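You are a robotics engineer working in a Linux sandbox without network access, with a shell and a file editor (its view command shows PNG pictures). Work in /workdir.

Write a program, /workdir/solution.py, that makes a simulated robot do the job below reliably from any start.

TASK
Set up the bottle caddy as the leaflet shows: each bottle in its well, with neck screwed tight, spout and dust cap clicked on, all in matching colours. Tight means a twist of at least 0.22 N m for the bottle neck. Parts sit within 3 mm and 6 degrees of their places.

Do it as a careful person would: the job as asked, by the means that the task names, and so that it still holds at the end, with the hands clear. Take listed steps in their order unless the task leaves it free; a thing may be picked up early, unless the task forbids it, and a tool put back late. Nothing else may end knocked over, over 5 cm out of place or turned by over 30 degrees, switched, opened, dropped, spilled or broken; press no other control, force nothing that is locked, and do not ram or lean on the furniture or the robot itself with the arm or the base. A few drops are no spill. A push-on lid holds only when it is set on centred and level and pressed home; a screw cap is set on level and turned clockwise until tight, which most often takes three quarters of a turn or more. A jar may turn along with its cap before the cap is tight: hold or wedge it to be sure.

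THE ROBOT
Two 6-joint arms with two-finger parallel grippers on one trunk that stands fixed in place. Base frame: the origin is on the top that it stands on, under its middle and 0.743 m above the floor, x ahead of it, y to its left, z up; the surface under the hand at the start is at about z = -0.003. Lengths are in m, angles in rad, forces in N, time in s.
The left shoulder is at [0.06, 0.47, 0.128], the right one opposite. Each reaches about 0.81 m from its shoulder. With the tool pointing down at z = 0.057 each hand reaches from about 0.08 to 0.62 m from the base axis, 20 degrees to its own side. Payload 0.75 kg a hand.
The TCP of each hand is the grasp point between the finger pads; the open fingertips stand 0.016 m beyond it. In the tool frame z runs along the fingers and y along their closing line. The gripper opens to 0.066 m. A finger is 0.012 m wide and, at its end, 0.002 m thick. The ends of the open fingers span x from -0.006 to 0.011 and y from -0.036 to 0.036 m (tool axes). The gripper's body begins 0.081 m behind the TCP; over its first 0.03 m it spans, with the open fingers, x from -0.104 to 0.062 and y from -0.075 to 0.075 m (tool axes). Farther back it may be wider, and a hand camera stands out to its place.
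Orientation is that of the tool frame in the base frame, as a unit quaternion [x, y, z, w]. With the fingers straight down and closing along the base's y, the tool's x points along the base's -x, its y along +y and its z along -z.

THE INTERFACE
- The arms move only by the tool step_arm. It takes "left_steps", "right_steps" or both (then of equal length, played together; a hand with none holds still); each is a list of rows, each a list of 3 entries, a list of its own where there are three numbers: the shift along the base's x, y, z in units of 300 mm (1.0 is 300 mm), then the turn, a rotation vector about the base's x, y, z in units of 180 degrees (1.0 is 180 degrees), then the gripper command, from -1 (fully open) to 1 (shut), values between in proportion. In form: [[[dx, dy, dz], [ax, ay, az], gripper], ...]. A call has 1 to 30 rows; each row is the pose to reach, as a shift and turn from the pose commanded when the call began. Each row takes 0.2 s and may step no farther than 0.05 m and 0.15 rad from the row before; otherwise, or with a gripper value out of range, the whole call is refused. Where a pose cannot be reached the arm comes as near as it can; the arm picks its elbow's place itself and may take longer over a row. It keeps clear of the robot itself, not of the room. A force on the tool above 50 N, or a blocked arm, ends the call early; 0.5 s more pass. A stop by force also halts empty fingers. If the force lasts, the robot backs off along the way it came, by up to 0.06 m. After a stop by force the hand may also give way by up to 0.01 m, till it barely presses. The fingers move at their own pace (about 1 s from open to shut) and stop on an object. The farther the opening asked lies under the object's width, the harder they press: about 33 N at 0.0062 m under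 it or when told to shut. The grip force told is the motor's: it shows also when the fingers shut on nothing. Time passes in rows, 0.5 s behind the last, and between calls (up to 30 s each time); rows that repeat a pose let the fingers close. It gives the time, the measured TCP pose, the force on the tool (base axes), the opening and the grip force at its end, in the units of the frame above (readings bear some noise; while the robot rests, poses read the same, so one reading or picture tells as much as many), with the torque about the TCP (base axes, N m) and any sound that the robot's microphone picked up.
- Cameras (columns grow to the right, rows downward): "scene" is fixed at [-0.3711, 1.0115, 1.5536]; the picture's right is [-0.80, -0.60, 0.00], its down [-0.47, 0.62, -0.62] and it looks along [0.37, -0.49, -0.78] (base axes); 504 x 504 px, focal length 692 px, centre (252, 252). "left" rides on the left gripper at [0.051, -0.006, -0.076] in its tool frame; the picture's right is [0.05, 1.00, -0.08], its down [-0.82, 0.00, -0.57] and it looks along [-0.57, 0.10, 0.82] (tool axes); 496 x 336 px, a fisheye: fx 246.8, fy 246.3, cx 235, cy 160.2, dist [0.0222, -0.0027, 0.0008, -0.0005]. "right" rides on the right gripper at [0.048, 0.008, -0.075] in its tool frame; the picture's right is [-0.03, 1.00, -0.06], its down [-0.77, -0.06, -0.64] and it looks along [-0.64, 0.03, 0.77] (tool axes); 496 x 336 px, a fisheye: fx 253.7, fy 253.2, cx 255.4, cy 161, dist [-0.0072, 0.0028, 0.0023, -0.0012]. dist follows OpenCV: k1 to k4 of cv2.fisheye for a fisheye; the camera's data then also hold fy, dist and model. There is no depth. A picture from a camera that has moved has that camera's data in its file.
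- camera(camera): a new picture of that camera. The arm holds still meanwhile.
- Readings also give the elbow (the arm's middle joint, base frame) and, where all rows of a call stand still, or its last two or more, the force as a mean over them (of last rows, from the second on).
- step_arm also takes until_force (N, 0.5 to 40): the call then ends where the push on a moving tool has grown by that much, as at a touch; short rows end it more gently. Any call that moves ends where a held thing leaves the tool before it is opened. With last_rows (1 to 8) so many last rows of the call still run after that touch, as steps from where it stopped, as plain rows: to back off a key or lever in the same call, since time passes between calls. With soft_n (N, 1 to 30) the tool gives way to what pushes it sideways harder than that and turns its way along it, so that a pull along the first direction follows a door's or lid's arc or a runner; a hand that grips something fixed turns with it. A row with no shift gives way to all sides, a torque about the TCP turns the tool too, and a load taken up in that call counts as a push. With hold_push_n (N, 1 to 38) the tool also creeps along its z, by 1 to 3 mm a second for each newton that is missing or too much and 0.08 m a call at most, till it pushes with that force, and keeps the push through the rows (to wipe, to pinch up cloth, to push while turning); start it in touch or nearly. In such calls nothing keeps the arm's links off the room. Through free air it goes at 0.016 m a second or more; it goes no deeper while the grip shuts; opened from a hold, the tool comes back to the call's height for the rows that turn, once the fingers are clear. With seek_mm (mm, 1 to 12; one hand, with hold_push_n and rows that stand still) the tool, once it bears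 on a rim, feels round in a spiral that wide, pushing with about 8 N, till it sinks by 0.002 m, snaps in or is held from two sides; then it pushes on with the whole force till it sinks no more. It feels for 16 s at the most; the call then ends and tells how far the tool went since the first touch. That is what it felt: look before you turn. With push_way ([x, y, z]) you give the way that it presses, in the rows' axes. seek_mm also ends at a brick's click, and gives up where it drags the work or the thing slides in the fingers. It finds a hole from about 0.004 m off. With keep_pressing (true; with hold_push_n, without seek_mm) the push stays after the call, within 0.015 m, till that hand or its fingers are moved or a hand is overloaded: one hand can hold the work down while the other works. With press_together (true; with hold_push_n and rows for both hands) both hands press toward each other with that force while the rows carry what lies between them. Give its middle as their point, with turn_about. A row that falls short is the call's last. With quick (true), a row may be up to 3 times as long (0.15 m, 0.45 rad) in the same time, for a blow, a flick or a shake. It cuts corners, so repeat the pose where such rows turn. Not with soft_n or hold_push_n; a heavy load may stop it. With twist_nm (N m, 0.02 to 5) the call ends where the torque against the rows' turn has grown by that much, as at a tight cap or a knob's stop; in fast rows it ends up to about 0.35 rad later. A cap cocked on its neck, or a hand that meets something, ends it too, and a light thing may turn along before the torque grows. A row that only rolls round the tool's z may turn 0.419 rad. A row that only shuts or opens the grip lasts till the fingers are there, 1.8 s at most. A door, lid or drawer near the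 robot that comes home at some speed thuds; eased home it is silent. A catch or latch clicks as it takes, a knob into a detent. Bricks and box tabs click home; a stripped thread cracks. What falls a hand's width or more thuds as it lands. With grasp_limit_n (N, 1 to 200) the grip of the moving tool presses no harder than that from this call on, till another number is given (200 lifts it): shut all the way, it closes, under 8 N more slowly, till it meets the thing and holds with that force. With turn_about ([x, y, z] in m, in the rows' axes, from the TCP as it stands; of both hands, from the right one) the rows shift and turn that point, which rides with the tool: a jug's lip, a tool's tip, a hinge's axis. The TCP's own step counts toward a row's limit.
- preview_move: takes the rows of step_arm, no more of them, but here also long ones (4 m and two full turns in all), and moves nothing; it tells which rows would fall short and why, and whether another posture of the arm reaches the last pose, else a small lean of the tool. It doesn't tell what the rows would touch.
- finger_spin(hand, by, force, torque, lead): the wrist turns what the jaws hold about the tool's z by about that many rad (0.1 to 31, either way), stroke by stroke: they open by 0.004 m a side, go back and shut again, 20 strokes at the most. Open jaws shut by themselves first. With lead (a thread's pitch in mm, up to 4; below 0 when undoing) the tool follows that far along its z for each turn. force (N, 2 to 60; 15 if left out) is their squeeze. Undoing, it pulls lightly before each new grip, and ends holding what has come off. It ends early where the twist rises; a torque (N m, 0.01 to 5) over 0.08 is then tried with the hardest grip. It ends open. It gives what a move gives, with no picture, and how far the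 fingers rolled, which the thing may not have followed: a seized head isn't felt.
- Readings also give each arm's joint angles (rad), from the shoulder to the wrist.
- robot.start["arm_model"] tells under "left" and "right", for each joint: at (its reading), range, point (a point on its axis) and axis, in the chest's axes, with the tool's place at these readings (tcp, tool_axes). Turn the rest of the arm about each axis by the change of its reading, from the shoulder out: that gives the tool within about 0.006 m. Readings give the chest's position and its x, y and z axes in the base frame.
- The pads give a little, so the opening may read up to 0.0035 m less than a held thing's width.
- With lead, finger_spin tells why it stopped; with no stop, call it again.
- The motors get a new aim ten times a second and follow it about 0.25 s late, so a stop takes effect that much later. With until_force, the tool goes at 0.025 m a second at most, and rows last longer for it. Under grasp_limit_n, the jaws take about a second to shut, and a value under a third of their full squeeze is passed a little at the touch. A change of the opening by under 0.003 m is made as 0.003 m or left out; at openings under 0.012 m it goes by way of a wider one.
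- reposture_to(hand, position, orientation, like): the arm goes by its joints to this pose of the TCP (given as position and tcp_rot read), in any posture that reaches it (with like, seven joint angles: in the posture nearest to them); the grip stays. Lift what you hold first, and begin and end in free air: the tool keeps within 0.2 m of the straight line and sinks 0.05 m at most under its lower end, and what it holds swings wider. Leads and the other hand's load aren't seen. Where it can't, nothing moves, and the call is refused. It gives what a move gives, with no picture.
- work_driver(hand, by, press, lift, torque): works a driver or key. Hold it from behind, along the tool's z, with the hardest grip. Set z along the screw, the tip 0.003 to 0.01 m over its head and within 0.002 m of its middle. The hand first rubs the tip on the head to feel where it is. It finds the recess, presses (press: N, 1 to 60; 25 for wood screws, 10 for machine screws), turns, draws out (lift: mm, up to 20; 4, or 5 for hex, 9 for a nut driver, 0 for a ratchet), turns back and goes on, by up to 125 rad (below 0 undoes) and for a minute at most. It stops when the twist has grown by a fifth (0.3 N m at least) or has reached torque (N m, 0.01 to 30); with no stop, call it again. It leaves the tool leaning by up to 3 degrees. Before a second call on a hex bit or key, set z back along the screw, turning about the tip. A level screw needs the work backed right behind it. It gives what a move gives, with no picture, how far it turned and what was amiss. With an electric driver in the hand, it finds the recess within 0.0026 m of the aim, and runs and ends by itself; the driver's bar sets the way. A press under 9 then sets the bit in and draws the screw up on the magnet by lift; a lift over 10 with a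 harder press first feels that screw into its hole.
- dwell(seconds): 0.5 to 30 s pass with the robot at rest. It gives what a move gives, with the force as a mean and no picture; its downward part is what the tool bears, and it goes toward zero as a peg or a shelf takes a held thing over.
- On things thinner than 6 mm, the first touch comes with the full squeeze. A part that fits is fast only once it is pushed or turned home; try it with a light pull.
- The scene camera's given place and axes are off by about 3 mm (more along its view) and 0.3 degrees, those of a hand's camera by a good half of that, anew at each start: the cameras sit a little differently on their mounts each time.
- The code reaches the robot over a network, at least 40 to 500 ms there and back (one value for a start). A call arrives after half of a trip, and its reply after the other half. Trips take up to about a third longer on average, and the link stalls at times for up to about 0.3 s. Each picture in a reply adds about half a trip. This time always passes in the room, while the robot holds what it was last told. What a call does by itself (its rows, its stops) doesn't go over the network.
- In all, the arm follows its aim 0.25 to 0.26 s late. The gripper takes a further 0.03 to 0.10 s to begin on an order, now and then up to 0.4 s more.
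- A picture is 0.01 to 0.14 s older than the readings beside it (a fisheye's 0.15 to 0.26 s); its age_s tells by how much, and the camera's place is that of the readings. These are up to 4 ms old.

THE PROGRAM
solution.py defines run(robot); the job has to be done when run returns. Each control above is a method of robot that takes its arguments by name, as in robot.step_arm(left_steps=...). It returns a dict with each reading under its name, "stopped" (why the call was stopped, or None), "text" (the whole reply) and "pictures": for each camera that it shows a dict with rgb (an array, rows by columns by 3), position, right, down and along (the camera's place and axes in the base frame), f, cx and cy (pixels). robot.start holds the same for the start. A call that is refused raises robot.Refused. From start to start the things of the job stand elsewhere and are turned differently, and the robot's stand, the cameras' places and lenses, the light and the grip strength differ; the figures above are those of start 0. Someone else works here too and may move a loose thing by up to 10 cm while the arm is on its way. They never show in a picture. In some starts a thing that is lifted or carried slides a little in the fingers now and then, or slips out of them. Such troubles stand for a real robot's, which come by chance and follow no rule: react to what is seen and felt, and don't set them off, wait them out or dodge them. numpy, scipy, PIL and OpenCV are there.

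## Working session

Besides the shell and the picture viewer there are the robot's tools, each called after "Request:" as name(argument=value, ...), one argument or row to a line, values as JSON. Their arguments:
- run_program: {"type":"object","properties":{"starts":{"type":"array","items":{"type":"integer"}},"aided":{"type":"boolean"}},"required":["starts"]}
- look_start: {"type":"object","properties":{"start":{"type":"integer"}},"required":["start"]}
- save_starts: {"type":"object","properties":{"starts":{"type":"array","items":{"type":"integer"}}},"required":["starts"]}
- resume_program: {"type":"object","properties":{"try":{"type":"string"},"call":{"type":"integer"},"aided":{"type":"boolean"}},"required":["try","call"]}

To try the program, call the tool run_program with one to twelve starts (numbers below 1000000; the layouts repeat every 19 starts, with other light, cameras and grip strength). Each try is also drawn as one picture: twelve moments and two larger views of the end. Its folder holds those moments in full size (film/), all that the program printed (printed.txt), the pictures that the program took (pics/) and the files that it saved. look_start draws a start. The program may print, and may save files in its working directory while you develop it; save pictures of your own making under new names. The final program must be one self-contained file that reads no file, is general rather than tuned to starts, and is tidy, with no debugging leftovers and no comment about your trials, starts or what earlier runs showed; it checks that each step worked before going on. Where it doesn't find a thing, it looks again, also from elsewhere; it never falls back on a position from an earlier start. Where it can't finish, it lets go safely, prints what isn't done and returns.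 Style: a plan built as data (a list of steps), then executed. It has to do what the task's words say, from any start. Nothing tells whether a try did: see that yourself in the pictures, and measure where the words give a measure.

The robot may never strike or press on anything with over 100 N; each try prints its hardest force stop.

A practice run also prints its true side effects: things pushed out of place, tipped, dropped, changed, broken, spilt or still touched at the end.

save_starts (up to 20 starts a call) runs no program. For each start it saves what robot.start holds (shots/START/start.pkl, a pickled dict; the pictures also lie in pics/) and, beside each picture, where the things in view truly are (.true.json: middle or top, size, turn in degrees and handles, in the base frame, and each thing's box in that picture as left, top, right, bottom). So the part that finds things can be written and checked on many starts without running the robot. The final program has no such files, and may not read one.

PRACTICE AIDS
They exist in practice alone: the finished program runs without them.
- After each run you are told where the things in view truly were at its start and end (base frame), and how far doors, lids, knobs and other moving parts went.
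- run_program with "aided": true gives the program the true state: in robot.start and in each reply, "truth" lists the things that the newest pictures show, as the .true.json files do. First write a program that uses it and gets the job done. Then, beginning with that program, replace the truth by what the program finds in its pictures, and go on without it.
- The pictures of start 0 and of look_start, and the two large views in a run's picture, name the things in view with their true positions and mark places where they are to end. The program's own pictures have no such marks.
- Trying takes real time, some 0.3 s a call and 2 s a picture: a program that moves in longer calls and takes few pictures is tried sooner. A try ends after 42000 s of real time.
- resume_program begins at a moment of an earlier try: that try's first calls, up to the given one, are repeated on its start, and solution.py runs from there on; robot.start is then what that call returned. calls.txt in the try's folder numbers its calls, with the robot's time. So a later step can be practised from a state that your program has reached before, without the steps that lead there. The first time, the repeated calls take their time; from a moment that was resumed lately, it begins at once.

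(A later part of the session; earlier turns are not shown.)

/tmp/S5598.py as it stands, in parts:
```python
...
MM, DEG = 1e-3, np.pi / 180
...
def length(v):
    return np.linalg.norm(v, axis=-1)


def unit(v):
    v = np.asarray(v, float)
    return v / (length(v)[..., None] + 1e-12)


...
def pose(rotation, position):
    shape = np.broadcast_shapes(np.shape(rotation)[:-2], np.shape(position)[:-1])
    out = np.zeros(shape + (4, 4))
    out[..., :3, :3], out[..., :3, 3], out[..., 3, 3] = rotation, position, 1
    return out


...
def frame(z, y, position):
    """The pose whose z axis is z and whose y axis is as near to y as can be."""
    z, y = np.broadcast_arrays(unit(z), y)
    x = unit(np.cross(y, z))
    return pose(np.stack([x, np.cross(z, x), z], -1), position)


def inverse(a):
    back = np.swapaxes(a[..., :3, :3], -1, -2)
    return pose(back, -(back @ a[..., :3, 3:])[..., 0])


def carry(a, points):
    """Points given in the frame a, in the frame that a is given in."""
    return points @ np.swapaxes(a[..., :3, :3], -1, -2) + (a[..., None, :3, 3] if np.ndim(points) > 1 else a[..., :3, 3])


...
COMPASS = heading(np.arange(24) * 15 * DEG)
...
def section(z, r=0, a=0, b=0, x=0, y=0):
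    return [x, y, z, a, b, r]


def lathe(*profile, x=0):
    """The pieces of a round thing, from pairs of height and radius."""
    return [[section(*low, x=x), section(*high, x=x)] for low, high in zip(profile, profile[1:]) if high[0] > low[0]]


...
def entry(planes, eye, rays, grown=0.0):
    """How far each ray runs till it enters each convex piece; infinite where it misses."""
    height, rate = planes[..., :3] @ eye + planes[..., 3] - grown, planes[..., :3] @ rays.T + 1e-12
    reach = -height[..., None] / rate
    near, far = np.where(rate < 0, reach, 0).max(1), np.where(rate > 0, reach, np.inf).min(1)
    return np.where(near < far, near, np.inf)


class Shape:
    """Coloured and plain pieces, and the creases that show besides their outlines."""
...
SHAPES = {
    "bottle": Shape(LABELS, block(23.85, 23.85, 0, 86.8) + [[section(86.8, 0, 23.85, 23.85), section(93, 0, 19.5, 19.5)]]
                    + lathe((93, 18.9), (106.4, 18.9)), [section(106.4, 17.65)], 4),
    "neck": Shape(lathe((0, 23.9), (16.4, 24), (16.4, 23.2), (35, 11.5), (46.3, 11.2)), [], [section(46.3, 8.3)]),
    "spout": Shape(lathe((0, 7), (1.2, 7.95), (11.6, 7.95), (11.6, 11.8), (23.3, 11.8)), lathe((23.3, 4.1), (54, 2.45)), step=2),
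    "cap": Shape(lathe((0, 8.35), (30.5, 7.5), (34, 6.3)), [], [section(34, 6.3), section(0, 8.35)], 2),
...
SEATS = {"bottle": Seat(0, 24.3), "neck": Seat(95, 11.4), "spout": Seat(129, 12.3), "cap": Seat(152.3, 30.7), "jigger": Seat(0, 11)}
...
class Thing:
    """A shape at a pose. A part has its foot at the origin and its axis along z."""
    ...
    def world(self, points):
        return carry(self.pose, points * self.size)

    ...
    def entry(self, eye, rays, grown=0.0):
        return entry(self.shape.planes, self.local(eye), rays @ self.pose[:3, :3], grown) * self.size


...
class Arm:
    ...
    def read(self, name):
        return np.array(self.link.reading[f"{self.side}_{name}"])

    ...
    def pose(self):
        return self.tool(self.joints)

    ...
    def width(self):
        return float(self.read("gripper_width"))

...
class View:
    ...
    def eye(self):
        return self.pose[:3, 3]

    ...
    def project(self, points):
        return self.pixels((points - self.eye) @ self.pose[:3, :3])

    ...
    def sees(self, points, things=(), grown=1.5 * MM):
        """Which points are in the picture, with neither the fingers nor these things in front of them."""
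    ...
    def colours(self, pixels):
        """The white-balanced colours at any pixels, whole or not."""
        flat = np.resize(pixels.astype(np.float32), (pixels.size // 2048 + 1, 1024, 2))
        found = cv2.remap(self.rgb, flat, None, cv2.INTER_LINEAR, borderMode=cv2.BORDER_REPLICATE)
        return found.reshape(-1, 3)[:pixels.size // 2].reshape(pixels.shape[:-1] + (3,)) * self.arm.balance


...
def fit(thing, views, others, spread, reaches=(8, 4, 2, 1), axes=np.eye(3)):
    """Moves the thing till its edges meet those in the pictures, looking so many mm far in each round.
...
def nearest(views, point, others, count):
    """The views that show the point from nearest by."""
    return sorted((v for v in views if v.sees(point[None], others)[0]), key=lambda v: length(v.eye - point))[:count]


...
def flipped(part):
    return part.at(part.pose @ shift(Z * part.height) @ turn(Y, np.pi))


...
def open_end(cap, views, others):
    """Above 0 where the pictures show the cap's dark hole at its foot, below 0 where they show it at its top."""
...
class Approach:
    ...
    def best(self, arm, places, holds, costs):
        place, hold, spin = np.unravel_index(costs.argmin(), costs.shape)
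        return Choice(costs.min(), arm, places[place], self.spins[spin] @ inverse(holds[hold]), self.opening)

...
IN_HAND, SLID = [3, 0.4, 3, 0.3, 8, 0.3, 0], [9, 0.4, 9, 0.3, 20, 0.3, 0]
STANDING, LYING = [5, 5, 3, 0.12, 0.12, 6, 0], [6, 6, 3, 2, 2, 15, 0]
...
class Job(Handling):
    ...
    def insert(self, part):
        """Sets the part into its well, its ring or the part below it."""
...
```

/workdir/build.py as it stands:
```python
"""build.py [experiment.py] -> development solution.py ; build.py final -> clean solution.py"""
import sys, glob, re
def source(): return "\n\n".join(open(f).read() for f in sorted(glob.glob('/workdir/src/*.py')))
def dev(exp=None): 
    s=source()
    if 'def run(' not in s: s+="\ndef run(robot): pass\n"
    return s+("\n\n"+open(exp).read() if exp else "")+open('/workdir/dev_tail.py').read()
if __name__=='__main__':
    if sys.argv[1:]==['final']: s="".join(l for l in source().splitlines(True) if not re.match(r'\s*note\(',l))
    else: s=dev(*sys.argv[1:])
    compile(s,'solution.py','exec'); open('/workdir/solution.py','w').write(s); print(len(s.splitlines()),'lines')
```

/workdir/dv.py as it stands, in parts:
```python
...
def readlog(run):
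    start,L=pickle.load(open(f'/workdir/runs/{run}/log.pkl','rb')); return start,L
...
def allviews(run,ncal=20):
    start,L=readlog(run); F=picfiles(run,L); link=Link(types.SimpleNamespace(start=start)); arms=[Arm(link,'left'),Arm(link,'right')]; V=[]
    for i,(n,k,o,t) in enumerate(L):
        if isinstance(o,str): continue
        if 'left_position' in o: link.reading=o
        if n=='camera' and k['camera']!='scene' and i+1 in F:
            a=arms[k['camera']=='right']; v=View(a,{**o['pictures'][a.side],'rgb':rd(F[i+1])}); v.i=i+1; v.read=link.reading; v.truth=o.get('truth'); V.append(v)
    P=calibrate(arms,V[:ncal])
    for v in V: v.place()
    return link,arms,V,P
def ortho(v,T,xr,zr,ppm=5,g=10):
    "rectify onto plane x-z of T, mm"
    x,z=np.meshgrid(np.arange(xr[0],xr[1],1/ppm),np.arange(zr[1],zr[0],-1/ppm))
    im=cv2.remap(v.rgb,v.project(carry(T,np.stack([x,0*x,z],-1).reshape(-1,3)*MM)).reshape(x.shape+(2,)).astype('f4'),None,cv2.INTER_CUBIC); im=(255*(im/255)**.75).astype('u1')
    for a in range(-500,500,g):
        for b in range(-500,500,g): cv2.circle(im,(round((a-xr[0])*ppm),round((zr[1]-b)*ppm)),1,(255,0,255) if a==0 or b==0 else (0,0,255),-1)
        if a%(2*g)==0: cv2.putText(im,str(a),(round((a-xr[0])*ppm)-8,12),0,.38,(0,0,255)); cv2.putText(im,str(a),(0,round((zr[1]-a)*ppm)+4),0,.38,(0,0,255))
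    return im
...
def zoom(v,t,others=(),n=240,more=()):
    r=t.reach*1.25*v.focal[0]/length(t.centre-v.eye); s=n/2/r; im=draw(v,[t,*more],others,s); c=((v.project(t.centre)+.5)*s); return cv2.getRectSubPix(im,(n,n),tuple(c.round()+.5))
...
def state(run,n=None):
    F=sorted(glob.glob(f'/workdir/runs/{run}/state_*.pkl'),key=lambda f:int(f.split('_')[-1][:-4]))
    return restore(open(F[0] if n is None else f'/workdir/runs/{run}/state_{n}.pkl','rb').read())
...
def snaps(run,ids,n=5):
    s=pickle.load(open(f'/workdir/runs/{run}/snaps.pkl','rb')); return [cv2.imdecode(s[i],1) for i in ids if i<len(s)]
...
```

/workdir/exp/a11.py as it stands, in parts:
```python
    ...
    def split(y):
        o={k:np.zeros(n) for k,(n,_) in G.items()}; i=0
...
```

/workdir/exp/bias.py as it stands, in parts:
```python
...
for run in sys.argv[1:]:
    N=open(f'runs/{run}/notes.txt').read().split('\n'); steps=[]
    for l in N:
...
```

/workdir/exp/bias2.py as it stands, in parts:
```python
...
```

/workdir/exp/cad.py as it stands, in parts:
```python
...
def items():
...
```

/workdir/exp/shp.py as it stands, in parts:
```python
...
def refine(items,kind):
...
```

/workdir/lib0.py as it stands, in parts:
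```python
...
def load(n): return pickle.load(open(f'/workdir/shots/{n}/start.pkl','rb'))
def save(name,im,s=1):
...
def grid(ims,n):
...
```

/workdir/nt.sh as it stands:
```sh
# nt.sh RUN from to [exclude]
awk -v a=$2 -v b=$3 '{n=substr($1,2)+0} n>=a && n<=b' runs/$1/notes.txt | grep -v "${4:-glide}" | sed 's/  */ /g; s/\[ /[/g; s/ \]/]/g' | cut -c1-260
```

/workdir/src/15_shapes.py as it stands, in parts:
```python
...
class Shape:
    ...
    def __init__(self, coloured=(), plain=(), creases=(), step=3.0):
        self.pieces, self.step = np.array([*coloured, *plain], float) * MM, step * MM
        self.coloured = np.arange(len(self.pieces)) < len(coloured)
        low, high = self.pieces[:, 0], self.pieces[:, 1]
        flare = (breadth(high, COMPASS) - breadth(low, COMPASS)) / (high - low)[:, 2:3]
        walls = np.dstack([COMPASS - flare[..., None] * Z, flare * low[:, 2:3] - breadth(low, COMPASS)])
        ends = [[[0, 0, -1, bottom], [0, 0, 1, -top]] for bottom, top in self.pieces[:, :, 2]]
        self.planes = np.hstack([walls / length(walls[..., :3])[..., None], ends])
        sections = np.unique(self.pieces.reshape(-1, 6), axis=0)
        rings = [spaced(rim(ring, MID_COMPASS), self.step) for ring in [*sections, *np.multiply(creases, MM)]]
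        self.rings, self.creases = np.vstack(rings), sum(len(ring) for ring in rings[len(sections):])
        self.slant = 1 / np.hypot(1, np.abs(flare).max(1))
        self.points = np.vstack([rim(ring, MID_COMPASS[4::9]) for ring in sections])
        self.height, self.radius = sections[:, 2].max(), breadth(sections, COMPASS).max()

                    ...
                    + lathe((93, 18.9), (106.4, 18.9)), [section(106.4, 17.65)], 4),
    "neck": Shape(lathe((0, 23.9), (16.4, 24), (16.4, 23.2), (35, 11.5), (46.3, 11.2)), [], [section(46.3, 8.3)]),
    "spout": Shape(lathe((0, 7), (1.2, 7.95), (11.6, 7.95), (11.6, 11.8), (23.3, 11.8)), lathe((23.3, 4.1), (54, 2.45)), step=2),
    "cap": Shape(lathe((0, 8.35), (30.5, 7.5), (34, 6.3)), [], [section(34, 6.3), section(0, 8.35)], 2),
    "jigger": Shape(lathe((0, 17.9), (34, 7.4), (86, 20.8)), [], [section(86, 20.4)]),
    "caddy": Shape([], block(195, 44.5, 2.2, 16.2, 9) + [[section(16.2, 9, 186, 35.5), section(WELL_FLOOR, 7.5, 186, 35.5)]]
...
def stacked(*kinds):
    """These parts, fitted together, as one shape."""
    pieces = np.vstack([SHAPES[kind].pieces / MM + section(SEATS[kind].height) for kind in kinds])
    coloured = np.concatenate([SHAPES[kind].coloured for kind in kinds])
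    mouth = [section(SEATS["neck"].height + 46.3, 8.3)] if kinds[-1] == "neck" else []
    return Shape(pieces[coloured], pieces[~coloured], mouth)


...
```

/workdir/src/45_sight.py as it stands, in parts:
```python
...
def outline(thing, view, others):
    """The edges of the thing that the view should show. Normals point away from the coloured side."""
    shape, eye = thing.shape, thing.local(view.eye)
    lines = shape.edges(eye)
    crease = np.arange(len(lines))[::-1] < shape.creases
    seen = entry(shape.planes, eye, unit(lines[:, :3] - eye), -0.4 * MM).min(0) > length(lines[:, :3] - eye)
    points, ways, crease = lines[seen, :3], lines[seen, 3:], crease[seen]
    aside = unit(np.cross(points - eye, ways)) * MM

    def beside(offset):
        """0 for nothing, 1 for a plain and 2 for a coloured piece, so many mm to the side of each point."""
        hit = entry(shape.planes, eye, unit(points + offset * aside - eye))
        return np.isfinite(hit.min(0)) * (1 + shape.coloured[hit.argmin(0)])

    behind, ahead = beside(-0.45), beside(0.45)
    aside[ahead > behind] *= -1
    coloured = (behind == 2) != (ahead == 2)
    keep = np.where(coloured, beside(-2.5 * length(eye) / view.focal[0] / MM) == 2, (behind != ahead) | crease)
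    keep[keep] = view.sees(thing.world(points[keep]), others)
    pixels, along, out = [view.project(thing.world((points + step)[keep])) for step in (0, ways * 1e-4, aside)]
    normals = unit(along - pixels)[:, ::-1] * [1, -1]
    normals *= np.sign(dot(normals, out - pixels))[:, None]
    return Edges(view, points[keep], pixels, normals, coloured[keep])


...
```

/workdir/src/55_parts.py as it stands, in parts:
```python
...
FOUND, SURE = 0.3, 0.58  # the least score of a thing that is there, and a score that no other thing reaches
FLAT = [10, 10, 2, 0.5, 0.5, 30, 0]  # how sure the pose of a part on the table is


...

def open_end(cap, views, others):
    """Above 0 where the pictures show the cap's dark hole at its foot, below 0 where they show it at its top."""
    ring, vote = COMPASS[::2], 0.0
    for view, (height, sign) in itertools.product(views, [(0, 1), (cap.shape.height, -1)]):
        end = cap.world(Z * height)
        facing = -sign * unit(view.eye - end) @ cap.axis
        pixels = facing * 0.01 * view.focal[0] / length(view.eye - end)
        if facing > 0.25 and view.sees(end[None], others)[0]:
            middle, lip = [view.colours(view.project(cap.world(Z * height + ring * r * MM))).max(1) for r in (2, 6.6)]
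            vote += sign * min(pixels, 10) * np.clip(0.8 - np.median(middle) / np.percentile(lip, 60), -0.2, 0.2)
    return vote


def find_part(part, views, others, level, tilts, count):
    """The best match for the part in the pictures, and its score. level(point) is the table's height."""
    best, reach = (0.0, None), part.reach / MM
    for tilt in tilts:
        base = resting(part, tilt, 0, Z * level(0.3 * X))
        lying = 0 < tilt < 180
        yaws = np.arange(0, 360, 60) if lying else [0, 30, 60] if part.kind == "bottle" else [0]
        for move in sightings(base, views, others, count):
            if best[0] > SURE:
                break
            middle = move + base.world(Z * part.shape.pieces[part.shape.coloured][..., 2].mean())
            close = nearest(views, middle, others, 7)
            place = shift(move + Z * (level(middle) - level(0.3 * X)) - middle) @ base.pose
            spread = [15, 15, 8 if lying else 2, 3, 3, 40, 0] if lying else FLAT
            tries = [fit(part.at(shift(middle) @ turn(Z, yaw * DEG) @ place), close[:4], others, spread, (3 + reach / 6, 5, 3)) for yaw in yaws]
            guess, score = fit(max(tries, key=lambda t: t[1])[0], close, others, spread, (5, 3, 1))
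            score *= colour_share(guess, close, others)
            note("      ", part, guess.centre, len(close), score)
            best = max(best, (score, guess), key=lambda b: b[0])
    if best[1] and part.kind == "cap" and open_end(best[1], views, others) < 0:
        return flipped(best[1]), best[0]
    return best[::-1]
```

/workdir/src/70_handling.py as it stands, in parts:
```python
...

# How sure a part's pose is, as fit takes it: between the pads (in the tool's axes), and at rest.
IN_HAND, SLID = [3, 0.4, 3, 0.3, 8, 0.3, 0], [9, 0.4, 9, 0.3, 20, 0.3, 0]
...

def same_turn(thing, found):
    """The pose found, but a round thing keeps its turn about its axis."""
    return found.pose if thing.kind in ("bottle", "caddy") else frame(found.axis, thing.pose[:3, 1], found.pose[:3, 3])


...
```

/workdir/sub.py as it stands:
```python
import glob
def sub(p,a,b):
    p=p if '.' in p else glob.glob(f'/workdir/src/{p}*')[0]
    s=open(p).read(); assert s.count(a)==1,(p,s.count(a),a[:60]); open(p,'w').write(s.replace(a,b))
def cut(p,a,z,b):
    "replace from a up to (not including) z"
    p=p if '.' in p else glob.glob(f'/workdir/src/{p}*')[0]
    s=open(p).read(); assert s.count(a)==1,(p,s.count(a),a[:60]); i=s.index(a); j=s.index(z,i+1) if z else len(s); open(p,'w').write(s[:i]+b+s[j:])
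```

View /workdir/v/a.png

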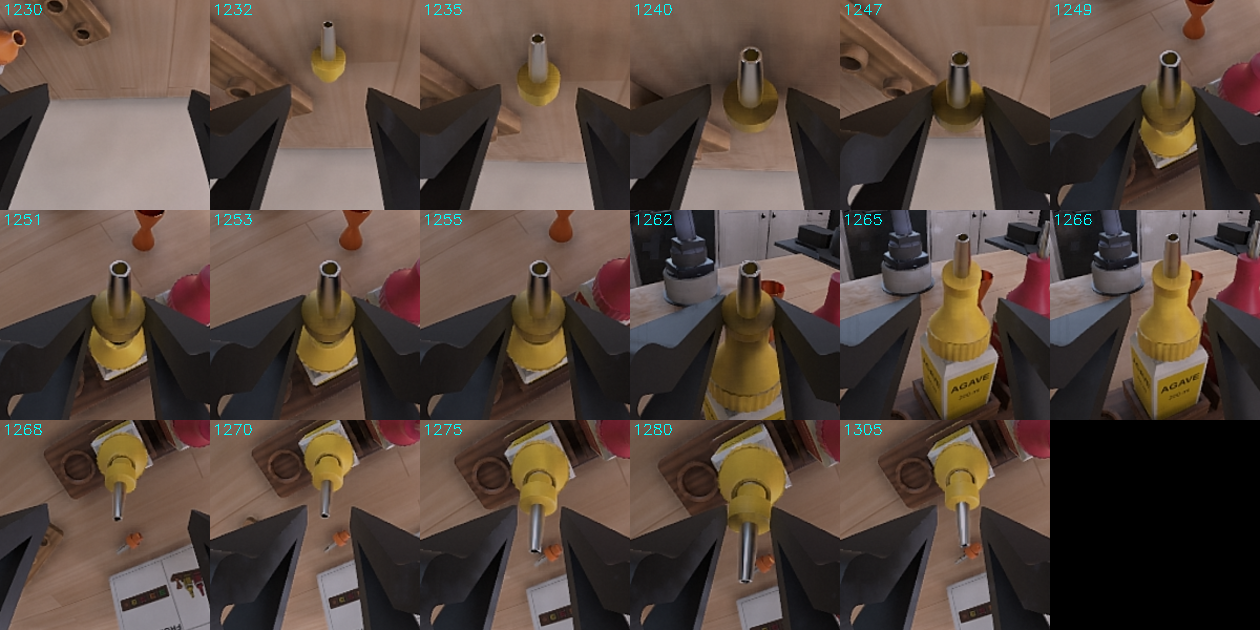

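```bash
cd /workdir && cat > exp/lu.py <<'E'
"true offset (tool-x-level, tool-y, height) and tilt of the held part over its base at the last picture before lowering; true motion in hand"
from dv import *
import re
BASE={'neck':'bottle','spout':'neck','cap':'spout'}
for run in sys.argv[1:]:
    N=open(f'runs/{run}/notes.txt').read().split('\n'); h=state(run); st,L=readlog(run); out=[]; ids=[]
    def at(i):
        o=L[i-1][2]; a=h.arms[L[i-1][1]['camera']=='right']; h.link.reading=next(l[2] for l in L[i-1::-1] if 'left_position' in l[2]); return a.pose,o.get('truth',[])
    def mine(i,k):
        T,tr=at(i); c=[t for t in tr if t['name'].endswith(k) and length(t['centre']-T[:3,3])<.05]; return (T,c[0],tr) if c else None
    for l in N:
        m=re.match(r'\[(\d+)\]\s+(took|hold|lower) ?(\w+)? ?(\w+)?',l)
        if not m: continue
        if m[2]=='took': ids=[]; name=m[3][0]+' '+m[4]; k=m[4]
        if m[2]=='hold': ids.append(int(m[1])); fresh=True
        if m[2]=='lower' and fresh:
            fresh=False; M=[x for x in (mine(i,k) for i in ids) if x]
            if not M: continue
            loc=np.array([carry(inverse(T),np.array(t['centre'])) for T,t,_ in M])/MM; T,t,tr=M[-1]; s=f"{ids[-1]} {name} tilt {t['tilt']}"
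            b=[x for x in tr if x['name'].endswith(BASE.get(k,'?')) and length(np.subtract(x['centre'],t['centre'])[:2])<.025]
            if b: s+=f" off {(np.subtract(t['centre'],b[0]['centre'])@frame(-Z,T[:3,1],0*Z)[:3,:2]/MM).round().astype(int)}"
            if length(loc[-1]-loc[0])>4.5: s+=f" SLID {(loc[-1]-loc[0]).round().astype(int)}"
            out.append(s)
    print(run,' | '.join(out))
E
./py exp/lu.py 025_start0 025_start4 025_start1
```

```text
025_start0 100 g bottle tilt 0 | 141 o bottle tilt 0 SLID [0 2 5] | 186 r bottle tilt 1 | 240 y bottle tilt 1 | 260 y bottle tilt 0 | 297 g neck tilt 1 off [0 0] SLID [ 0 -6  0] | 376 o neck tilt 1 off [1 1] | 466 r neck tilt 2 off [-1  0] | 544 y neck tilt 1 off [1 0] | 628 g spout tilt 1 off [0 0] | 694 o spout tilt 91 SLID [-2 -6  0] | 734 o spout tilt 4 off [ 2 -1] | 812 r spout tilt 9 off [ 0 -4] | 884 y spout tilt 1 off [-1  1] | 938 g cap tilt 93 | 972 g cap tilt 36 off [-2  0] | 1027 o cap tilt 2 off [1 1] SLID [3 5 1] | 1160 g cap tilt 13 off [-11   1] | 1205 r cap tilt 18 off [-2  0] | 1222 r cap tilt 6 off [-3 -1] SLID [1 2 5] | 1303 g cap tilt 95 | 1394 y cap tilt 90 | 1412 y cap tilt 90 | 1486 c jigger tilt 0 SLID [-2 -5 -1]
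025_start4 95 o cap tilt 85 | 134 g bottle tilt 1 SLID [-5 -1 -2] | 173 o bottle tilt 0 SLID [ 5  1 -1] | 223 r bottle tilt 1 | 276 y bottle tilt 1 | 317 g neck tilt 2 off [1 1] SLID [3 5 1] | 395 o neck tilt 2 off [0 1] SLID [ -5 -11   5] | 487 r neck tilt 2 off [-1  1] SLID [-3  4  3] | 570 y neck tilt 2 off [1 1] | 670 o spout tilt 1 off [0 2] SLID [ 6 -5 -1] | 691 o spout tilt 2 off [2 0] SLID [ 5 -5  0] | 765 r spout tilt 0 off [0 1] SLID [-3 11  2] | 838 y spout tilt 1 off [1 0] SLID [-5 11  0] | 1029 o cap tilt 36 off [-1  0] | 1112 r cap tilt 35 off [-18   8] SLID [-3 -7 -3] | 1187 r cap tilt 83 | 1221 r cap tilt 34 off [-11  -5] | 1290 o cap tilt 5 off [-9  0] SLID [-2 -5  3] | 1308 o cap tilt 9 off [0 0] SLID [-2 -5  3]
025_start1 96 g bottle tilt 0 SLID [ 8 -6  0] | 137 o bottle tilt 0 | 158 o bottle tilt 1 | 196 r bottle tilt 0 | 248 y bottle tilt 1 SLID [-4 -7 -2] | 266 y bottle tilt 1 SLID [-4 -7 -1] | 308 g neck tilt 0 off [1 0] | 323 g neck tilt 0 off [ 0 -1] | 396 o neck tilt 23 SLID [4 8 2] | 428 o neck tilt 1 off [-1  0] SLID [  4 -10  -1] | 475 r neck tilt 2 off [-1 -1] | 555 y neck tilt 1 off [0 0] SLID [-4 -8  1] | 668 o neck tilt 0 off [ 1 -1] SLID [-1  4  8] | 684 o neck tilt 3 off [ 3 -3] SLID [-1  5  8] | 920 g spout tilt 92 SLID [ 3  4 -1] | 982 r spout tilt 0 off [-1 -1] SLID [6 6 2] | 1162 g spout tilt 88 SLID [-8  4  1] | 1194 g spout tilt 5 off [1 0] SLID [ 6  7 -4] | 1255 y spout tilt 7 off [0 0] SLID [-4 -4 -5] | 1343 y spout tilt 41 off [-3  2] SLID [-2 -5 -1] | 1383 y spout tilt 76 | 1417 y spout tilt 3 off [0 0] SLID [ 1  7 -6] | 1489 r cap tilt 82 SLID [6 8 2] | 1656 y cap tilt 91 | 1735 g cap tilt 87 SLID [-3 -7 -1] | 1786 g cap tilt 41 off [3 0] SLID [3 0 4] | 1806 g cap tilt 43 off [ 6 -1] SLID [3 0 4] | 1824 g cap tilt 46 off [2 0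] SLID [2 1 4] | 1844 g cap tilt 49 off [1 1] | 1896 c jigger tilt 0
```

```bash
cd /workdir && cat > exp/hd.py <<'E'
import sys,re,numpy as np
for run in sys.argv[1:]:
    out=[]
    for l in open(f'/workdir/runs/{run}/notes.txt'):
        if 'took' in l: first='*'
        m=re.match(r'\[(\d+)\]\s+hold (\w)\w+ (\w+) (.*) #(\d+)',l)
        if m:
            v=np.array([float(x) for x in re.findall(r'-?\d+\.?\d*',m[4])])
            if (np.linalg.norm(v[1:4])>2.8 or abs(v[5])>5 or v[0]<.3) and not(m[3]=='cap' and '025' in run): out.append(f"{m[1]}{first} {m[2]} {m[3]} {v[0]} ({v[1]},{v[3]};{v[5]:.0f}) #{m[5]}")
            first=''
    print(run,' | '.join(out))
E
python3 exp/hd.py 025_start0 025_start4 025_start1; sh nt.sh 025_start0 790 822 'glide\|open'; cat > /tmp/a.py <<'E'
from dv import *
import re
ims=[]
for run in ('025_start0','025_start4','025_start1'):
    N=open(f'runs/{run}/notes.txt').read().split('\n'); H=[l for l in N if re.search('(hold|took) \w+ spout',l)]
    for a,b,c in zip(H,H[1:],H[2:]):
        if 'took' in a: ims+=snaps(run,[int(c.split('#')[-1])])
save('a',grid(ims[:18],6),.8)
E
./py /tmp/a.py 2>/dev/null
```

```text
025_start0 132 o bottle 0.87 (0.1,3.3;-0) #16 | 623 g spout 0.24 (0.4,1.5;2) #139 | 799* r spout 0.45 (-1.4,2.1;5) #172
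025_start4 
025_start1 692 o neck 0.62 (0.7,1.1;-6) #170 | 1247* y spout 0.35 (1.9,0.2;7) #244 | 1251 y spout 0.29 (-0.1,-1.5;-2) #245 | 1255 y spout 0.42 (-2.2,13.7;-39) #249 | 1329* y spout 0.14 (1.0,0.5;-2) #264 | 1333 y spout 0.17 (0.1,1.1;-3) #265 | 1338 y spout 0.19 (0.9,-0.4;1) #267 | 1343 y spout 0.17 (-0.1,0.4;1) #269 | 1379* y spout 0.68 (0.4,1.3;-10) #279 | 1383 y spout 0.76 (-1.2,-0.5;-8) #280
[791] settle 2 [-0.4 -0.3 0.7]
[792] refit red spout 2 0.29 [0.1 -2.6 0.6] [-0.9 0.2 1.1] #171
[796] settle 2 [-0.6 0.2 -0.9]
[797] took red spout 23 23.9 32.2 0.2375 [-2.5 0.4 0.7]
[799] hold red spout 0.45 [-1.4 -0.3 2.1] [-0.1 5.2 -0.] #172
[804] hold red spout 0.41 [-0.1 -0. -0.] [-0.1 0.6 -0.] #173
[804] refit red bottle 1 0.58 [0.7 -0.5 0.1] [-0. 0. -1.] #174
[806] settle 1 [0.3 -0.2 0.6]
[807] hold red spout 0.39 [0.5 0.2 -0.5] [-0. 0.5 -0.] #175
[807] refit red bottle 1 0.57 [-1.4 -0.3 -0.6] [-0. -0. -0.4] #176
[811] settle 2 [2.1 1.2 3.4]
[812] hold red spout 0.35 [0.4 -0.1 -0.2] [0.1 -3. 0.] #177
[812] refit red bottle 1 0.63 [-0.6 0. 0.2] [0. 0. 0.9] #178
[815] settle 2 [-0.6 0.3 -0.3]
[816] lower 16 [0.9 -0.8 13.6] [6.4 8.6 3.2]
[817] lower 12 [0.7 -0.9 10.1] [-1.5 0.1 -0.5]
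[818] lower 8 [1.1 -0.4 8.4] [-0.2 0.6 3.4]
[819] lower 4 [0.9 0.6 6.3] [2.4 3. 5.3]
[820] lower 0 [1.5 1.8 5.6] [1.7 2.6 9.3]
[821] in 2.595 ([('bottle', [318, -8, 69], 0), ('neck', [318, -7, 135], 0), ('spout', [318, -6, 175], 4)], array([316.1, -4.7, 176.9]))
```

View /workdir/v/a.png

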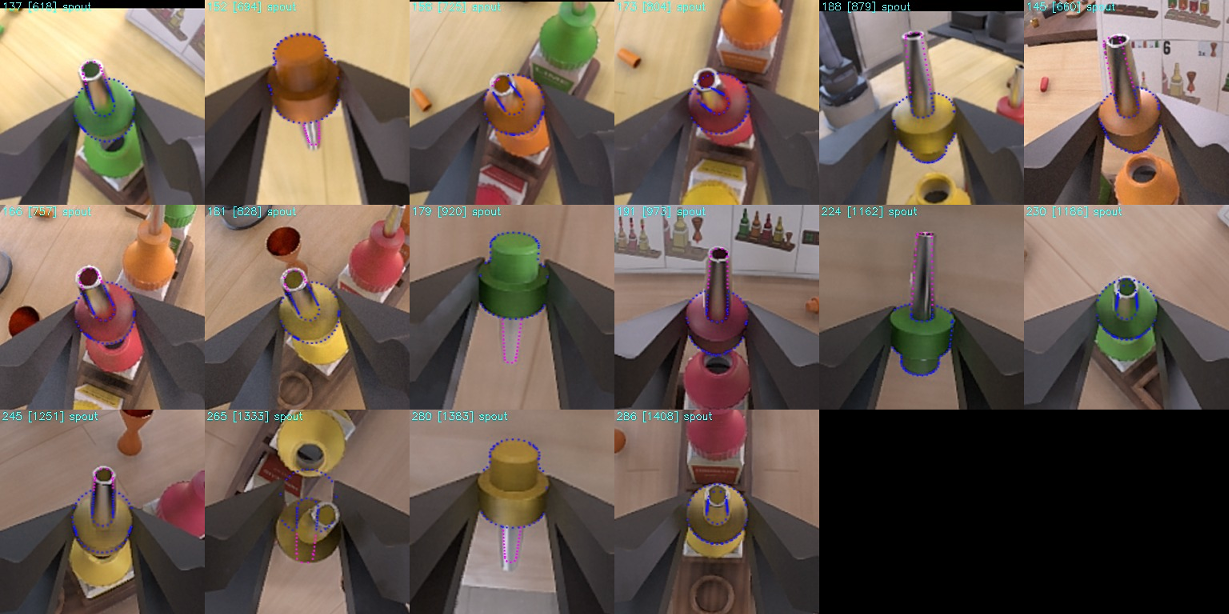

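```bash
cd /workdir && cat > /tmp/a.py <<'E'
from dv import *
sys.path.insert(0,'exp'); from shp import refine
D=pickle.load(open('/tmp/bias.pkl','rb')); ims=[]
for run,n,act,p,V,O,t,lev in D:
    if p.kind=='spout' and act=='insert':
        q,s=fit(p,V,O,LYING,(6,3,2,1)); v=V[-1]
        if abs(unit(q.centre-v.eye)@q.axis)<.5 and len(V)==3: ims.append(ortho(v,frame(q.axis,q.centre-v.eye,q.pose[:3,3])@np.diag([p.size]*3+[1]),(-14,14),(-6,60),9)); print(run,n,round(s,2),round(unit(q.centre-v.eye)@q.axis,2))
save('a',grid(ims[:5],5))
E
./py /tmp/a.py
```

```text
025_start1 1022 0.46 0.19
025_start1 1145 0.71 -0.42
```

View /workdir/v/a.png

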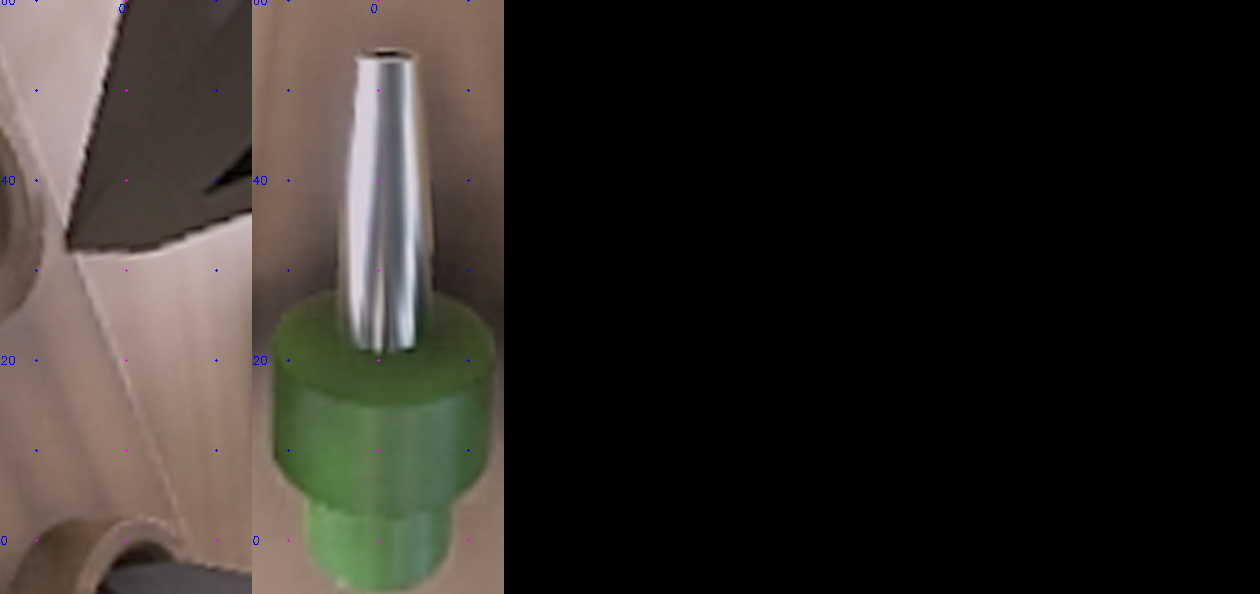

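```bash
cd /workdir && cat > /tmp/a.py <<'E'
from dv import *
sys.path.insert(0,'exp'); from shp import refine
D=[d for d in pickle.load(open('/tmp/bias.pkl','rb')) if d[3].kind=='spout' and not(d[0][-1]=='1' and d[1] in(1022,1266,1312))]
P=((0,7),(1.2,7.95),(11.6,7.95),(11.6,11.9))
for col,pl,cr in [(P+((23.3,11.9),),((23.3,4.1),(54,2.45)),[]),
  (P+((23.3,11.9),),((23.3,5),(38,4.8),(54,3.2)),[]),
  (P+((22,11.9),(23.5,5.2)),((23.5,5),(38,4.8),(54,3.2)),[]),
  (P+((22,11.9),(23.5,5.2)),((23.5,5),(38,4.8),(54,3.2)),[section(22,11.9),section(54,2.3)]),
  (P+((22,11.9),(24,8)),((24,5),(38,4.8),(54,3.2)),[section(22,11.9),section(54,2.3)]),
  ]:
    sh=Shape(lathe(*col),lathe(*pl),cr,2); it=[(Thing('spout',d[3].colour,d[3].pose,d[3].size,sh),d[4],d[5]) for d in D]
    R=[fit(p,V,O,LYING,(6,3,2,1,1)) for p,V,O in it]; print(np.mean([s for (_,s),d in zip(R,D) if d[2]=='insert']).round(3),np.mean([s for (_,s),d in zip(R,D) if d[2]=='click']).round(3))
    refine([(r[0],V,O) for r,(p,V,O) in zip(R,it)],'spout')
save('a',grid([zoom(V[-1],r[0],O,300) for r,(p,V,O) in zip(R,it)][:12],4))
E
./py /tmp/a.py
```

```text
0.64 0.358
spout 20 ring 0.0 7: 0.26 z0.42; ring 1.2 8: -0.05 z0.06; ring 11.6 12: -0.07 z0.11; ring 23.3 4: 0.02 z-0.09; ring 23.3 12: -0.01 z-0.45; ring 54.0 2: -0.05 z-0.31; side 0 8: 0.05; side 0 12: -0.13; side 1 4: 0.02; side 1 12: -0.03; side 2 4: 0.06; side 3 4: -0.00
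0.687 0.44
spout 22 ring 0.0 7: 0.34 z0.52; ring 1.2 8: -0.06 z0.04; ring 11.6 12: -0.08 z0.13; ring 23.3 5: -0.15 z0.56; ring 23.3 12: -0.02 z-0.43; ring 38.0 5: 0.00 z-0.25; ring 54.0 3: -0.10 z-0.44; side 0 8: 0.05; side 0 12: -0.14; side 1 4: -0.07; side 1 12: -0.07; side 2 4: -0.03; side 3 4: -0.15
0.695 0.448
spout 22 ring 0.0 7: 0.40 z0.28; ring 1.2 8: 0.01 z-0.15; ring 11.6 12: -0.03 z0.01; ring 22.0 12: 0.01 z0.12; ring 23.5 5: -0.12 z0.35; ring 38.0 5: -0.02 z0.04; ring 54.0 3: -0.05 z-0.29; side 0 8: 0.08; side 0 12: -0.11; side 1 4: -0.03; side 1 12: -0.04; side 2 4: -0.01; side 3 4: -0.09
0.718 0.458
spout 22 ring 0.0 7: 0.34 z0.44; ring 1.2 8: 0.00 z0.06; ring 11.6 12: -0.08 z0.10; ring 22.0 12: -0.02 z0.34; ring 23.5 5: -0.10 z0.38; ring 38.0 5: 0.01 z-0.21; ring 54.0 2: 0.03 z-0.39; ring 54.0 3: -0.05 z-0.47; side 0 8: 0.06; side 0 12: -0.14; side 1 4: -0.03; side 1 12: -0.07; side 2 4: 0.00; side 3 4: -0.09
0.73 0.469
spout 23 ring 0.0 7: 0.29 z0.49; ring 1.2 8: -0.01 z0.13; ring 11.6 12: -0.09 z0.16; ring 22.0 12: -0.02 z0.42; ring 24.0 5: -0.04 z0.10; ring 38.0 5: 0.01 z-0.25; ring 54.0 2: 0.03 z-0.30; ring 54.0 3: -0.04 z-0.49; side 0 8: 0.06; side 0 12: -0.14; side 1 4: -0.06; side 1 12: -0.07; side 2 4: -0.00; side 3 4: -0.09
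```

View /workdir/v/a.png

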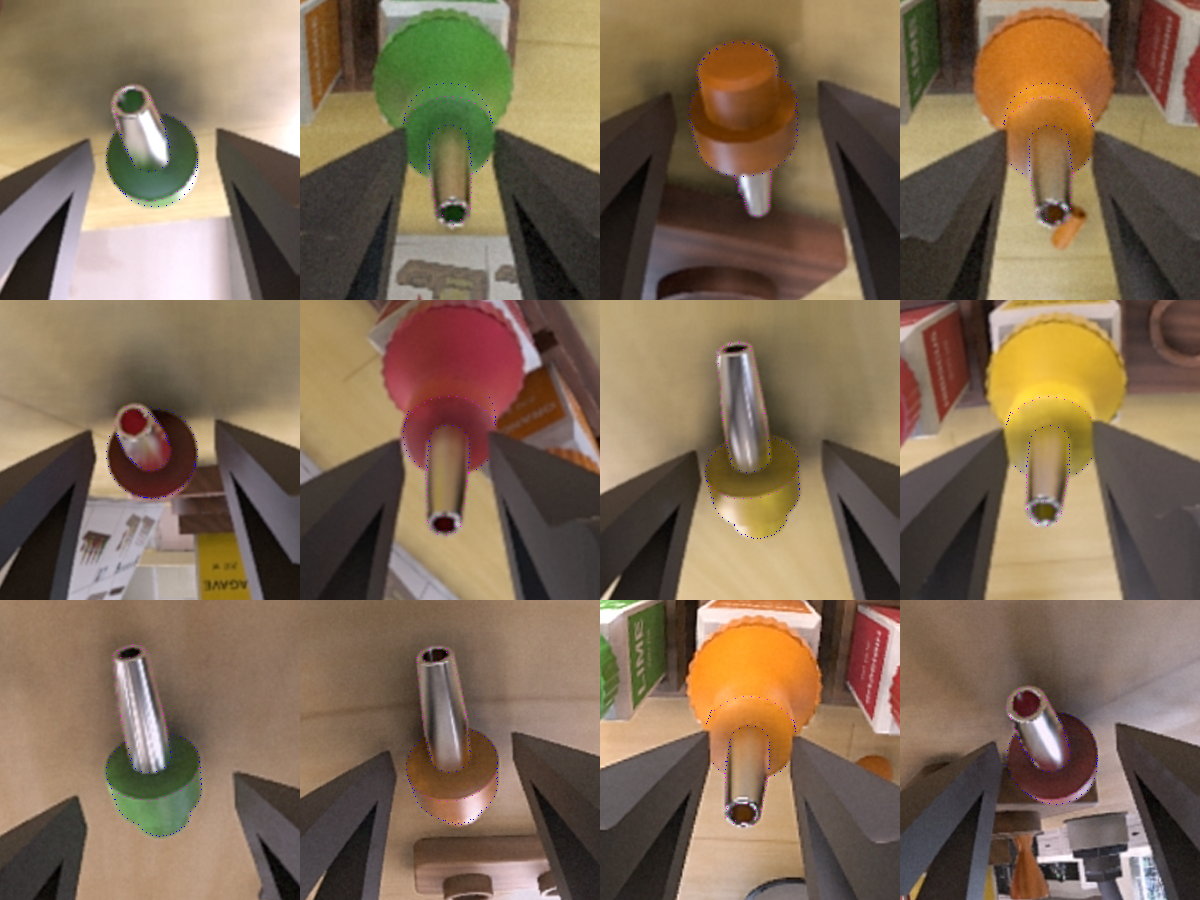

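```bash
cd /workdir && sh nt.sh 025_start0 236 274 'glide\|open\|hold' | cut -c1-110 | tr '\n' ' '; echo; sh nt.sh 025_start1 137 148 'glide\|open\|hold' | cut -c1-110 | tr '\n' ' '; echo;  sh nt.sh 025_start1 243 256 'glide\|open\|hold' | cut -c1-110 | tr '\n' ' '; echo; grep -h "inch\|stroke [012]" runs/025_start4/notes.txt runs/025_start1/notes.txt | awk '{printf "%s %s %s %s | ",$1,$2,$3,$4}'
```

```text
[239] settle 2 [0.9 -1.4 4.] [240] refit walnut caddy 1 0.37 [0.1 -0.7 -0.1] [0. 0. -0.1] #48 [244] settle 2 [-0.6 0.8 0.7] [245] lower 28 [0.6 -0.3 30.3] [9.8 -17.7 1.6] [246] lower 24 [0.9 -0.6 26.4] [9.3 -17.5 0.4] [247] lower 20 [1.2 -1.1 26.] [8.6 -15.6 3.6] [248] in 22.97 ([('bottle', [317, -88, 91], 1)], array([314.8, -86.9, 91.8])) [250] refit walnut caddy 1 0.49 [0.1 -0. 0.] [0. 0. 0.2] #50 [254] settle 2 [-1.4 0.9 -2.8] [255] refit walnut caddy 1 0.52 [0.1 -0.9 -0.6] [0. -0. -0.2] #52 [259] settle 2 [0.9 2.2 -1.1] [260] refit walnut caddy 1 0.48 [0. 0.2 -0.5] [0. -0. -0.] #54 [263] settle 2 [0.3 0.1 0.] [264] lower 28 [-0.3 0.1 26.3] [9.4 -18.2 2.2] [265] lower 24 [-0.5 0.3 23.4] [8.5 -16.4 1.2] [266] lower 20 [-0.9 -0.4 21.4] [7.1 -15.4 1.2] [267] lower 16 [-1. 0.1 13.3] [9.6 -17.9 0.7] [268] lower 12 [-1.3 0.4 10.4] [8.6 -17.8 0.5] [269] lower 8 [-1. 0.1 8.4] [8.5 -16.5 0.4] [270] lower 4 [-1.5 -0.8 8.5] [4.5 -8.9 -0.3] [271] in 5.505 ([('bottle', [316, -87, 72], 1)], array([313.5, -86.2, 73.4])) [274] refit walnut caddy 1 0.59 [-0.1 0.9 -1.2] [0. 0. -0.1] #55 [274] refit yellow bottle 1 0.61 [1.3 -1.4 2.1] [-1.5 -0.6 0.] #56 
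[137] refit walnut caddy 1 0.57 [-0.1 -0.2 0.3] [0. 0. 0.] #21 [141] settle 2 [-0.5 -0.6 1.4] [142] lower 28 [0.5 0.4 27.1] [-0.6 1.1 1.6] [143] lower 24 [-0. -0.1 24.3] [0.6 -2.1 3.8] [144] lower 20 [0.1 -0.1 22.1] [2.1 -2.3 9.7] [145] lower 16 [1.6 0.4 21.4] [2.6 -0.8 14.4] [146] in 18.38 ([('bottle', [311, 45, 83], 0)], array([305.6, 47.4, 81.8])) [148] refit walnut caddy 1 0.59 [-0.4 -0.1 -0.7] [0. 0. 0.] #23 
[243] settle 2 [0.3 0.3 1.9] [244] refit walnut caddy 1 0.47 [-0.4 -0.8 -0.5] [0. 0. 0.1] #52 [247] settle 2 [-0.4 0.7 0.8] [248] refit walnut caddy 1 0.4 [-0.1 -0.3 -0.3] [0. 0. 0.2] #54 [252] settle 2 [-0.3 0.1 -3.1] [253] lower 28 [0.6 -1.4 32.7] [7.8 -14.9 2.8] [254] in 29.66 ([('bottle', [297, -100, 92], 1)], array([290.6, -99.4, 92.8])) [256] refit walnut caddy 1 0.47 [0.2 0.9 -0.2] [-0. 0. -0.1] #56 
[360] stroke 1.455 3.927 | [361] inch 1.498 0.3281 | [362] inch 1.537 0.3509 | [363] inch 1.572 0.3811 | [446] stroke 1.486 3.927 | [447] inch 1.529 0.3099 | [448] inch 1.571 0.3698 | [449] inch 1.608 0.3992 | [535] stroke 1.466 3.927 | [536] inch 1.513 0.33 | [537] inch 1.543 0.3732 | [538] inch 1.581 0.3789 | [539] inch 1.628 0.2968 | [540] inch 1.659 0.3941 | [616] stroke 1.537 3.927 | [617] inch 1.583 0.3223 | [618] inch 1.62 0.3293 | [619] inch 1.663 0.3058 | [620] inch 1.688 0.427 | [368] stroke 0.1665 3.927 | [369] inch 0.2206 0.2604 | [370] inch 0.2473 0.3657 | [371] inch 0.2837 0.3612 | [372] inch 0.3267 0.419 | [527] stroke 0.3886 3.927 | [528] inch 0.4098 0.4786 | [598] stroke 0.1849 3.927 | [599] inch 0.2291 0.3058 | [600] inch 0.272 0.3233 | [601] inch 0.3112 0.316 | [602] inch 0.3495 0.3345 | [603] inch 0.3627 0.5728 | 
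```

```bash
cd /workdir && cat > /tmp/ed.py <<'E'
from sub import *
cut('15','    "neck": Shape(lathe','    "jigger"','''    "neck": Shape(lathe((0, 23.55), (16.4, 23.65), (16.4, 22.9), (35, 11.35), (46.1, 11.05)), [], [section(46.1, 8.2)]),
    "spout": Shape(lathe((0, 7.1), (1, 7.95), (11.6, 7.95), (11.6, 11.8), (22.2, 11.8), (24, 8)),
                   lathe((24, 4.95), (38, 4.8), (53.6, 3.15)), [section(22.2, 11.8), section(53.6, 2.3)], 2),
    "cap": Shape(lathe((0, 8.3), (30.5, 7.45), (33.8, 6.25)), [], [section(33.8, 6.25), section(0, 8.3), section(0, 5.7)], 2),
''')
sub('15','''        self.pieces, self.step = np.array([*coloured, *plain], float) * MM, step * MM
''','''        self.pieces, self.step = np.array([*coloured, *plain], float) * MM, step * MM
        self.folds = np.reshape(creases, (-1, 6)) * MM
''')
sub('15','[*sections, *np.multiply(creases, MM)]','[*sections, *self.folds]')
cut('15','    mouth = [section','\n\nBASES','''    return Shape(pieces[coloured], pieces[~coloured], SHAPES[kinds[-1]].folds / MM + section(SEATS[kinds[-1]].height))


def squashed(shape, share):
    """A round, coloured shape, pressed oval along y by this share of its width."""
    oval = np.diag([1, 1, 1, 1, 1, 1 - share]) + 1.9 * share * np.outer(np.eye(6)[5], np.eye(6)[3])
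    return Shape(shape.pieces / MM @ oval, [], shape.folds / MM @ oval, 2)
''')
sub('45','''    keep[keep] = view.sees(thing.world(points[keep]), others)
''','''    keep[keep] = view.sees(thing.world(points[keep]), others)
    for other in (other for other in others if other.colour == thing.colour and other.shape.coloured.any()):
        coloured &= np.isinf(other.entry(view.eye, unit(thing.world(points) - view.eye), MM)[other.shape.coloured]).all(0)
''')
cut('55','def open_end','def find_part','''def open_end(cap, views, others):
    """Above 0 where the cap's foot is its open end: that end is the wider one, and it is not evenly shaded."""
    scores = [fit(guess, views, others, LYING, (3, 2, 1))[1] for guess in (cap, flipped(cap))]
    disc, vote = np.kron([[1.5], [3.1], [4.6]], COMPASS[::2]) * MM, 2 * (scores[0] - scores[1])
    for view, (height, sign) in itertools.product(views, [(0, 1), (cap.shape.height, -1)]):
        end = cap.world(Z * height)
        if sign * unit(end - view.eye) @ cap.axis > 0.4 and length(end - view.eye) < 0.17 and view.sees(end[None], others)[0]:
            dark, light = np.percentile(view.colours(view.project(cap.world(Z * height + disc))).max(1), [12, 88])
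            vote += sign * (0.72 - dark / (light + 1e-6)) / len(views)
    return vote


''')
sub('55','open_end(best[1], views, others) < 0','open_end(best[1], nearest(views, best[1].centre, others, 7), others) < 0')
sub('55','''FLAT = [10, 10, 2, 0.5, 0.5, 30, 0]  # how sure the pose of a part on the table is
''','''
# How sure a pose is, as fit takes it: of a thing just sighted, of a known one, and between the pads (in tool axes).
FLAT = [10, 10, 2, 0.5, 0.5, 30, 0]
STANDING, LYING = [5, 5, 3, 0.12, 0.12, 6, 0], [6, 6, 3, 2, 2, 15, 0]
IN_HAND, SLID = [1.5, 0.4, 1.5, 0.6, 4, 0.6, 0], [9, 0.4, 9, 0.6, 20, 0.6, 0]
''')
cut('70','# How sure a part','def same_turn','')
E
PYTHONPATH=. python3 /tmp/ed.py; ./py exp/bias2.py | head -8; cat > /tmp/a.py <<'E'
from dv import *
lab=pickle.load(open('/tmp/caplab.pkl','rb'))
for p,V,l in lab: p.shape=SHAPES['cap']
print(np.sort([open_end(fit(p,V,[],LYING)[0],V,[]) for p,V,l in lab]).round(2)); print(np.sort([open_end(fit(flipped(p),V,[],LYING)[0],V,[]) for p,V,l in lab]).round(2))
for r in (0,4,1):
    st,L=readlog(f'025_start{r}'); h=state(f'025_start{r}'); s=h.room.caddy.size
    T=[t for l in L[-300:] if l[0]=='camera' for t in l[2]['truth'] if t['tilt']<2 and t['centre'][2]>.06]
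    z={k:np.median([t['foot_top_z'] for t in T if t['name'].endswith(k)],0) for k in('bottle','neck','spout','cap')}
    print({k:((v-z['bottle'][0])/s/MM).round(1) for k,v in z.items()})
E
./py /tmp/a.py 2>&1 | grep -v Warn
```

```text
('bottle', 'insert') 36 bias % -0.6 sd along ray 1.4
('neck', 'insert') 38 bias % 0.2 sd along ray 1.0
('neck', 'tighten') 33 bias % -0.2 sd along ray 0.8
('spout', 'insert') 48 bias % -0.7 sd along ray 2.7
('spout', 'click') 31 bias % -0.8 sd along ray 3.1
('cap', 'insert') 45 bias % 0.2 sd along ray 1.7
('cap', 'click') 9 bias % -0.5 sd along ray 2.0
('jigger', 'insert') 6 bias % -0.5 sd along ray 0.6
[0.17 0.31 0.32 0.36 0.37 0.4  0.41 0.45 0.46 0.48 0.49 0.5  0.5  0.52 0.54 0.54 0.56 0.59 0.59 0.62 0.63 0.66 0.66 0.66 0.66 0.69 0.7  0.71 0.71 0.72 0.72 0.73 0.73 0.74 0.77 0.78 0.82 0.83 0.89]
[-0.88 -0.83 -0.83 -0.81 -0.74 -0.73 -0.72 -0.71 -0.71 -0.69 -0.69 -0.67 -0.67 -0.66 -0.65 -0.65 -0.65 -0.63 -0.63 -0.62 -0.62 -0.57 -0.56 -0.53 -0.52 -0.51 -0.49 -0.49 -0.48 -0.46 -0.45 -0.4  -0.4
 -0.38 -0.29 -0.27 -0.23 -0.17 -0.13]
{'bottle': array([  0. , 106.7]), 'neck': array([ 94.8, 141.2]), 'spout': array([129.4, 183.7]), 'cap': array([153.1, 187.6])}
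{'bottle': array([  0. , 106.2]), 'neck': array([ 95.2, 141.3]), 'spout': array([129.3, 183.8]), 'cap': array([153.4, 187.5])}
{'bottle': array([  0. , 106.2]), 'neck': array([ 95.5, 141.7]), 'spout': array([129.9, 183.5]), 'cap': array([153.5, 187.8])}
```

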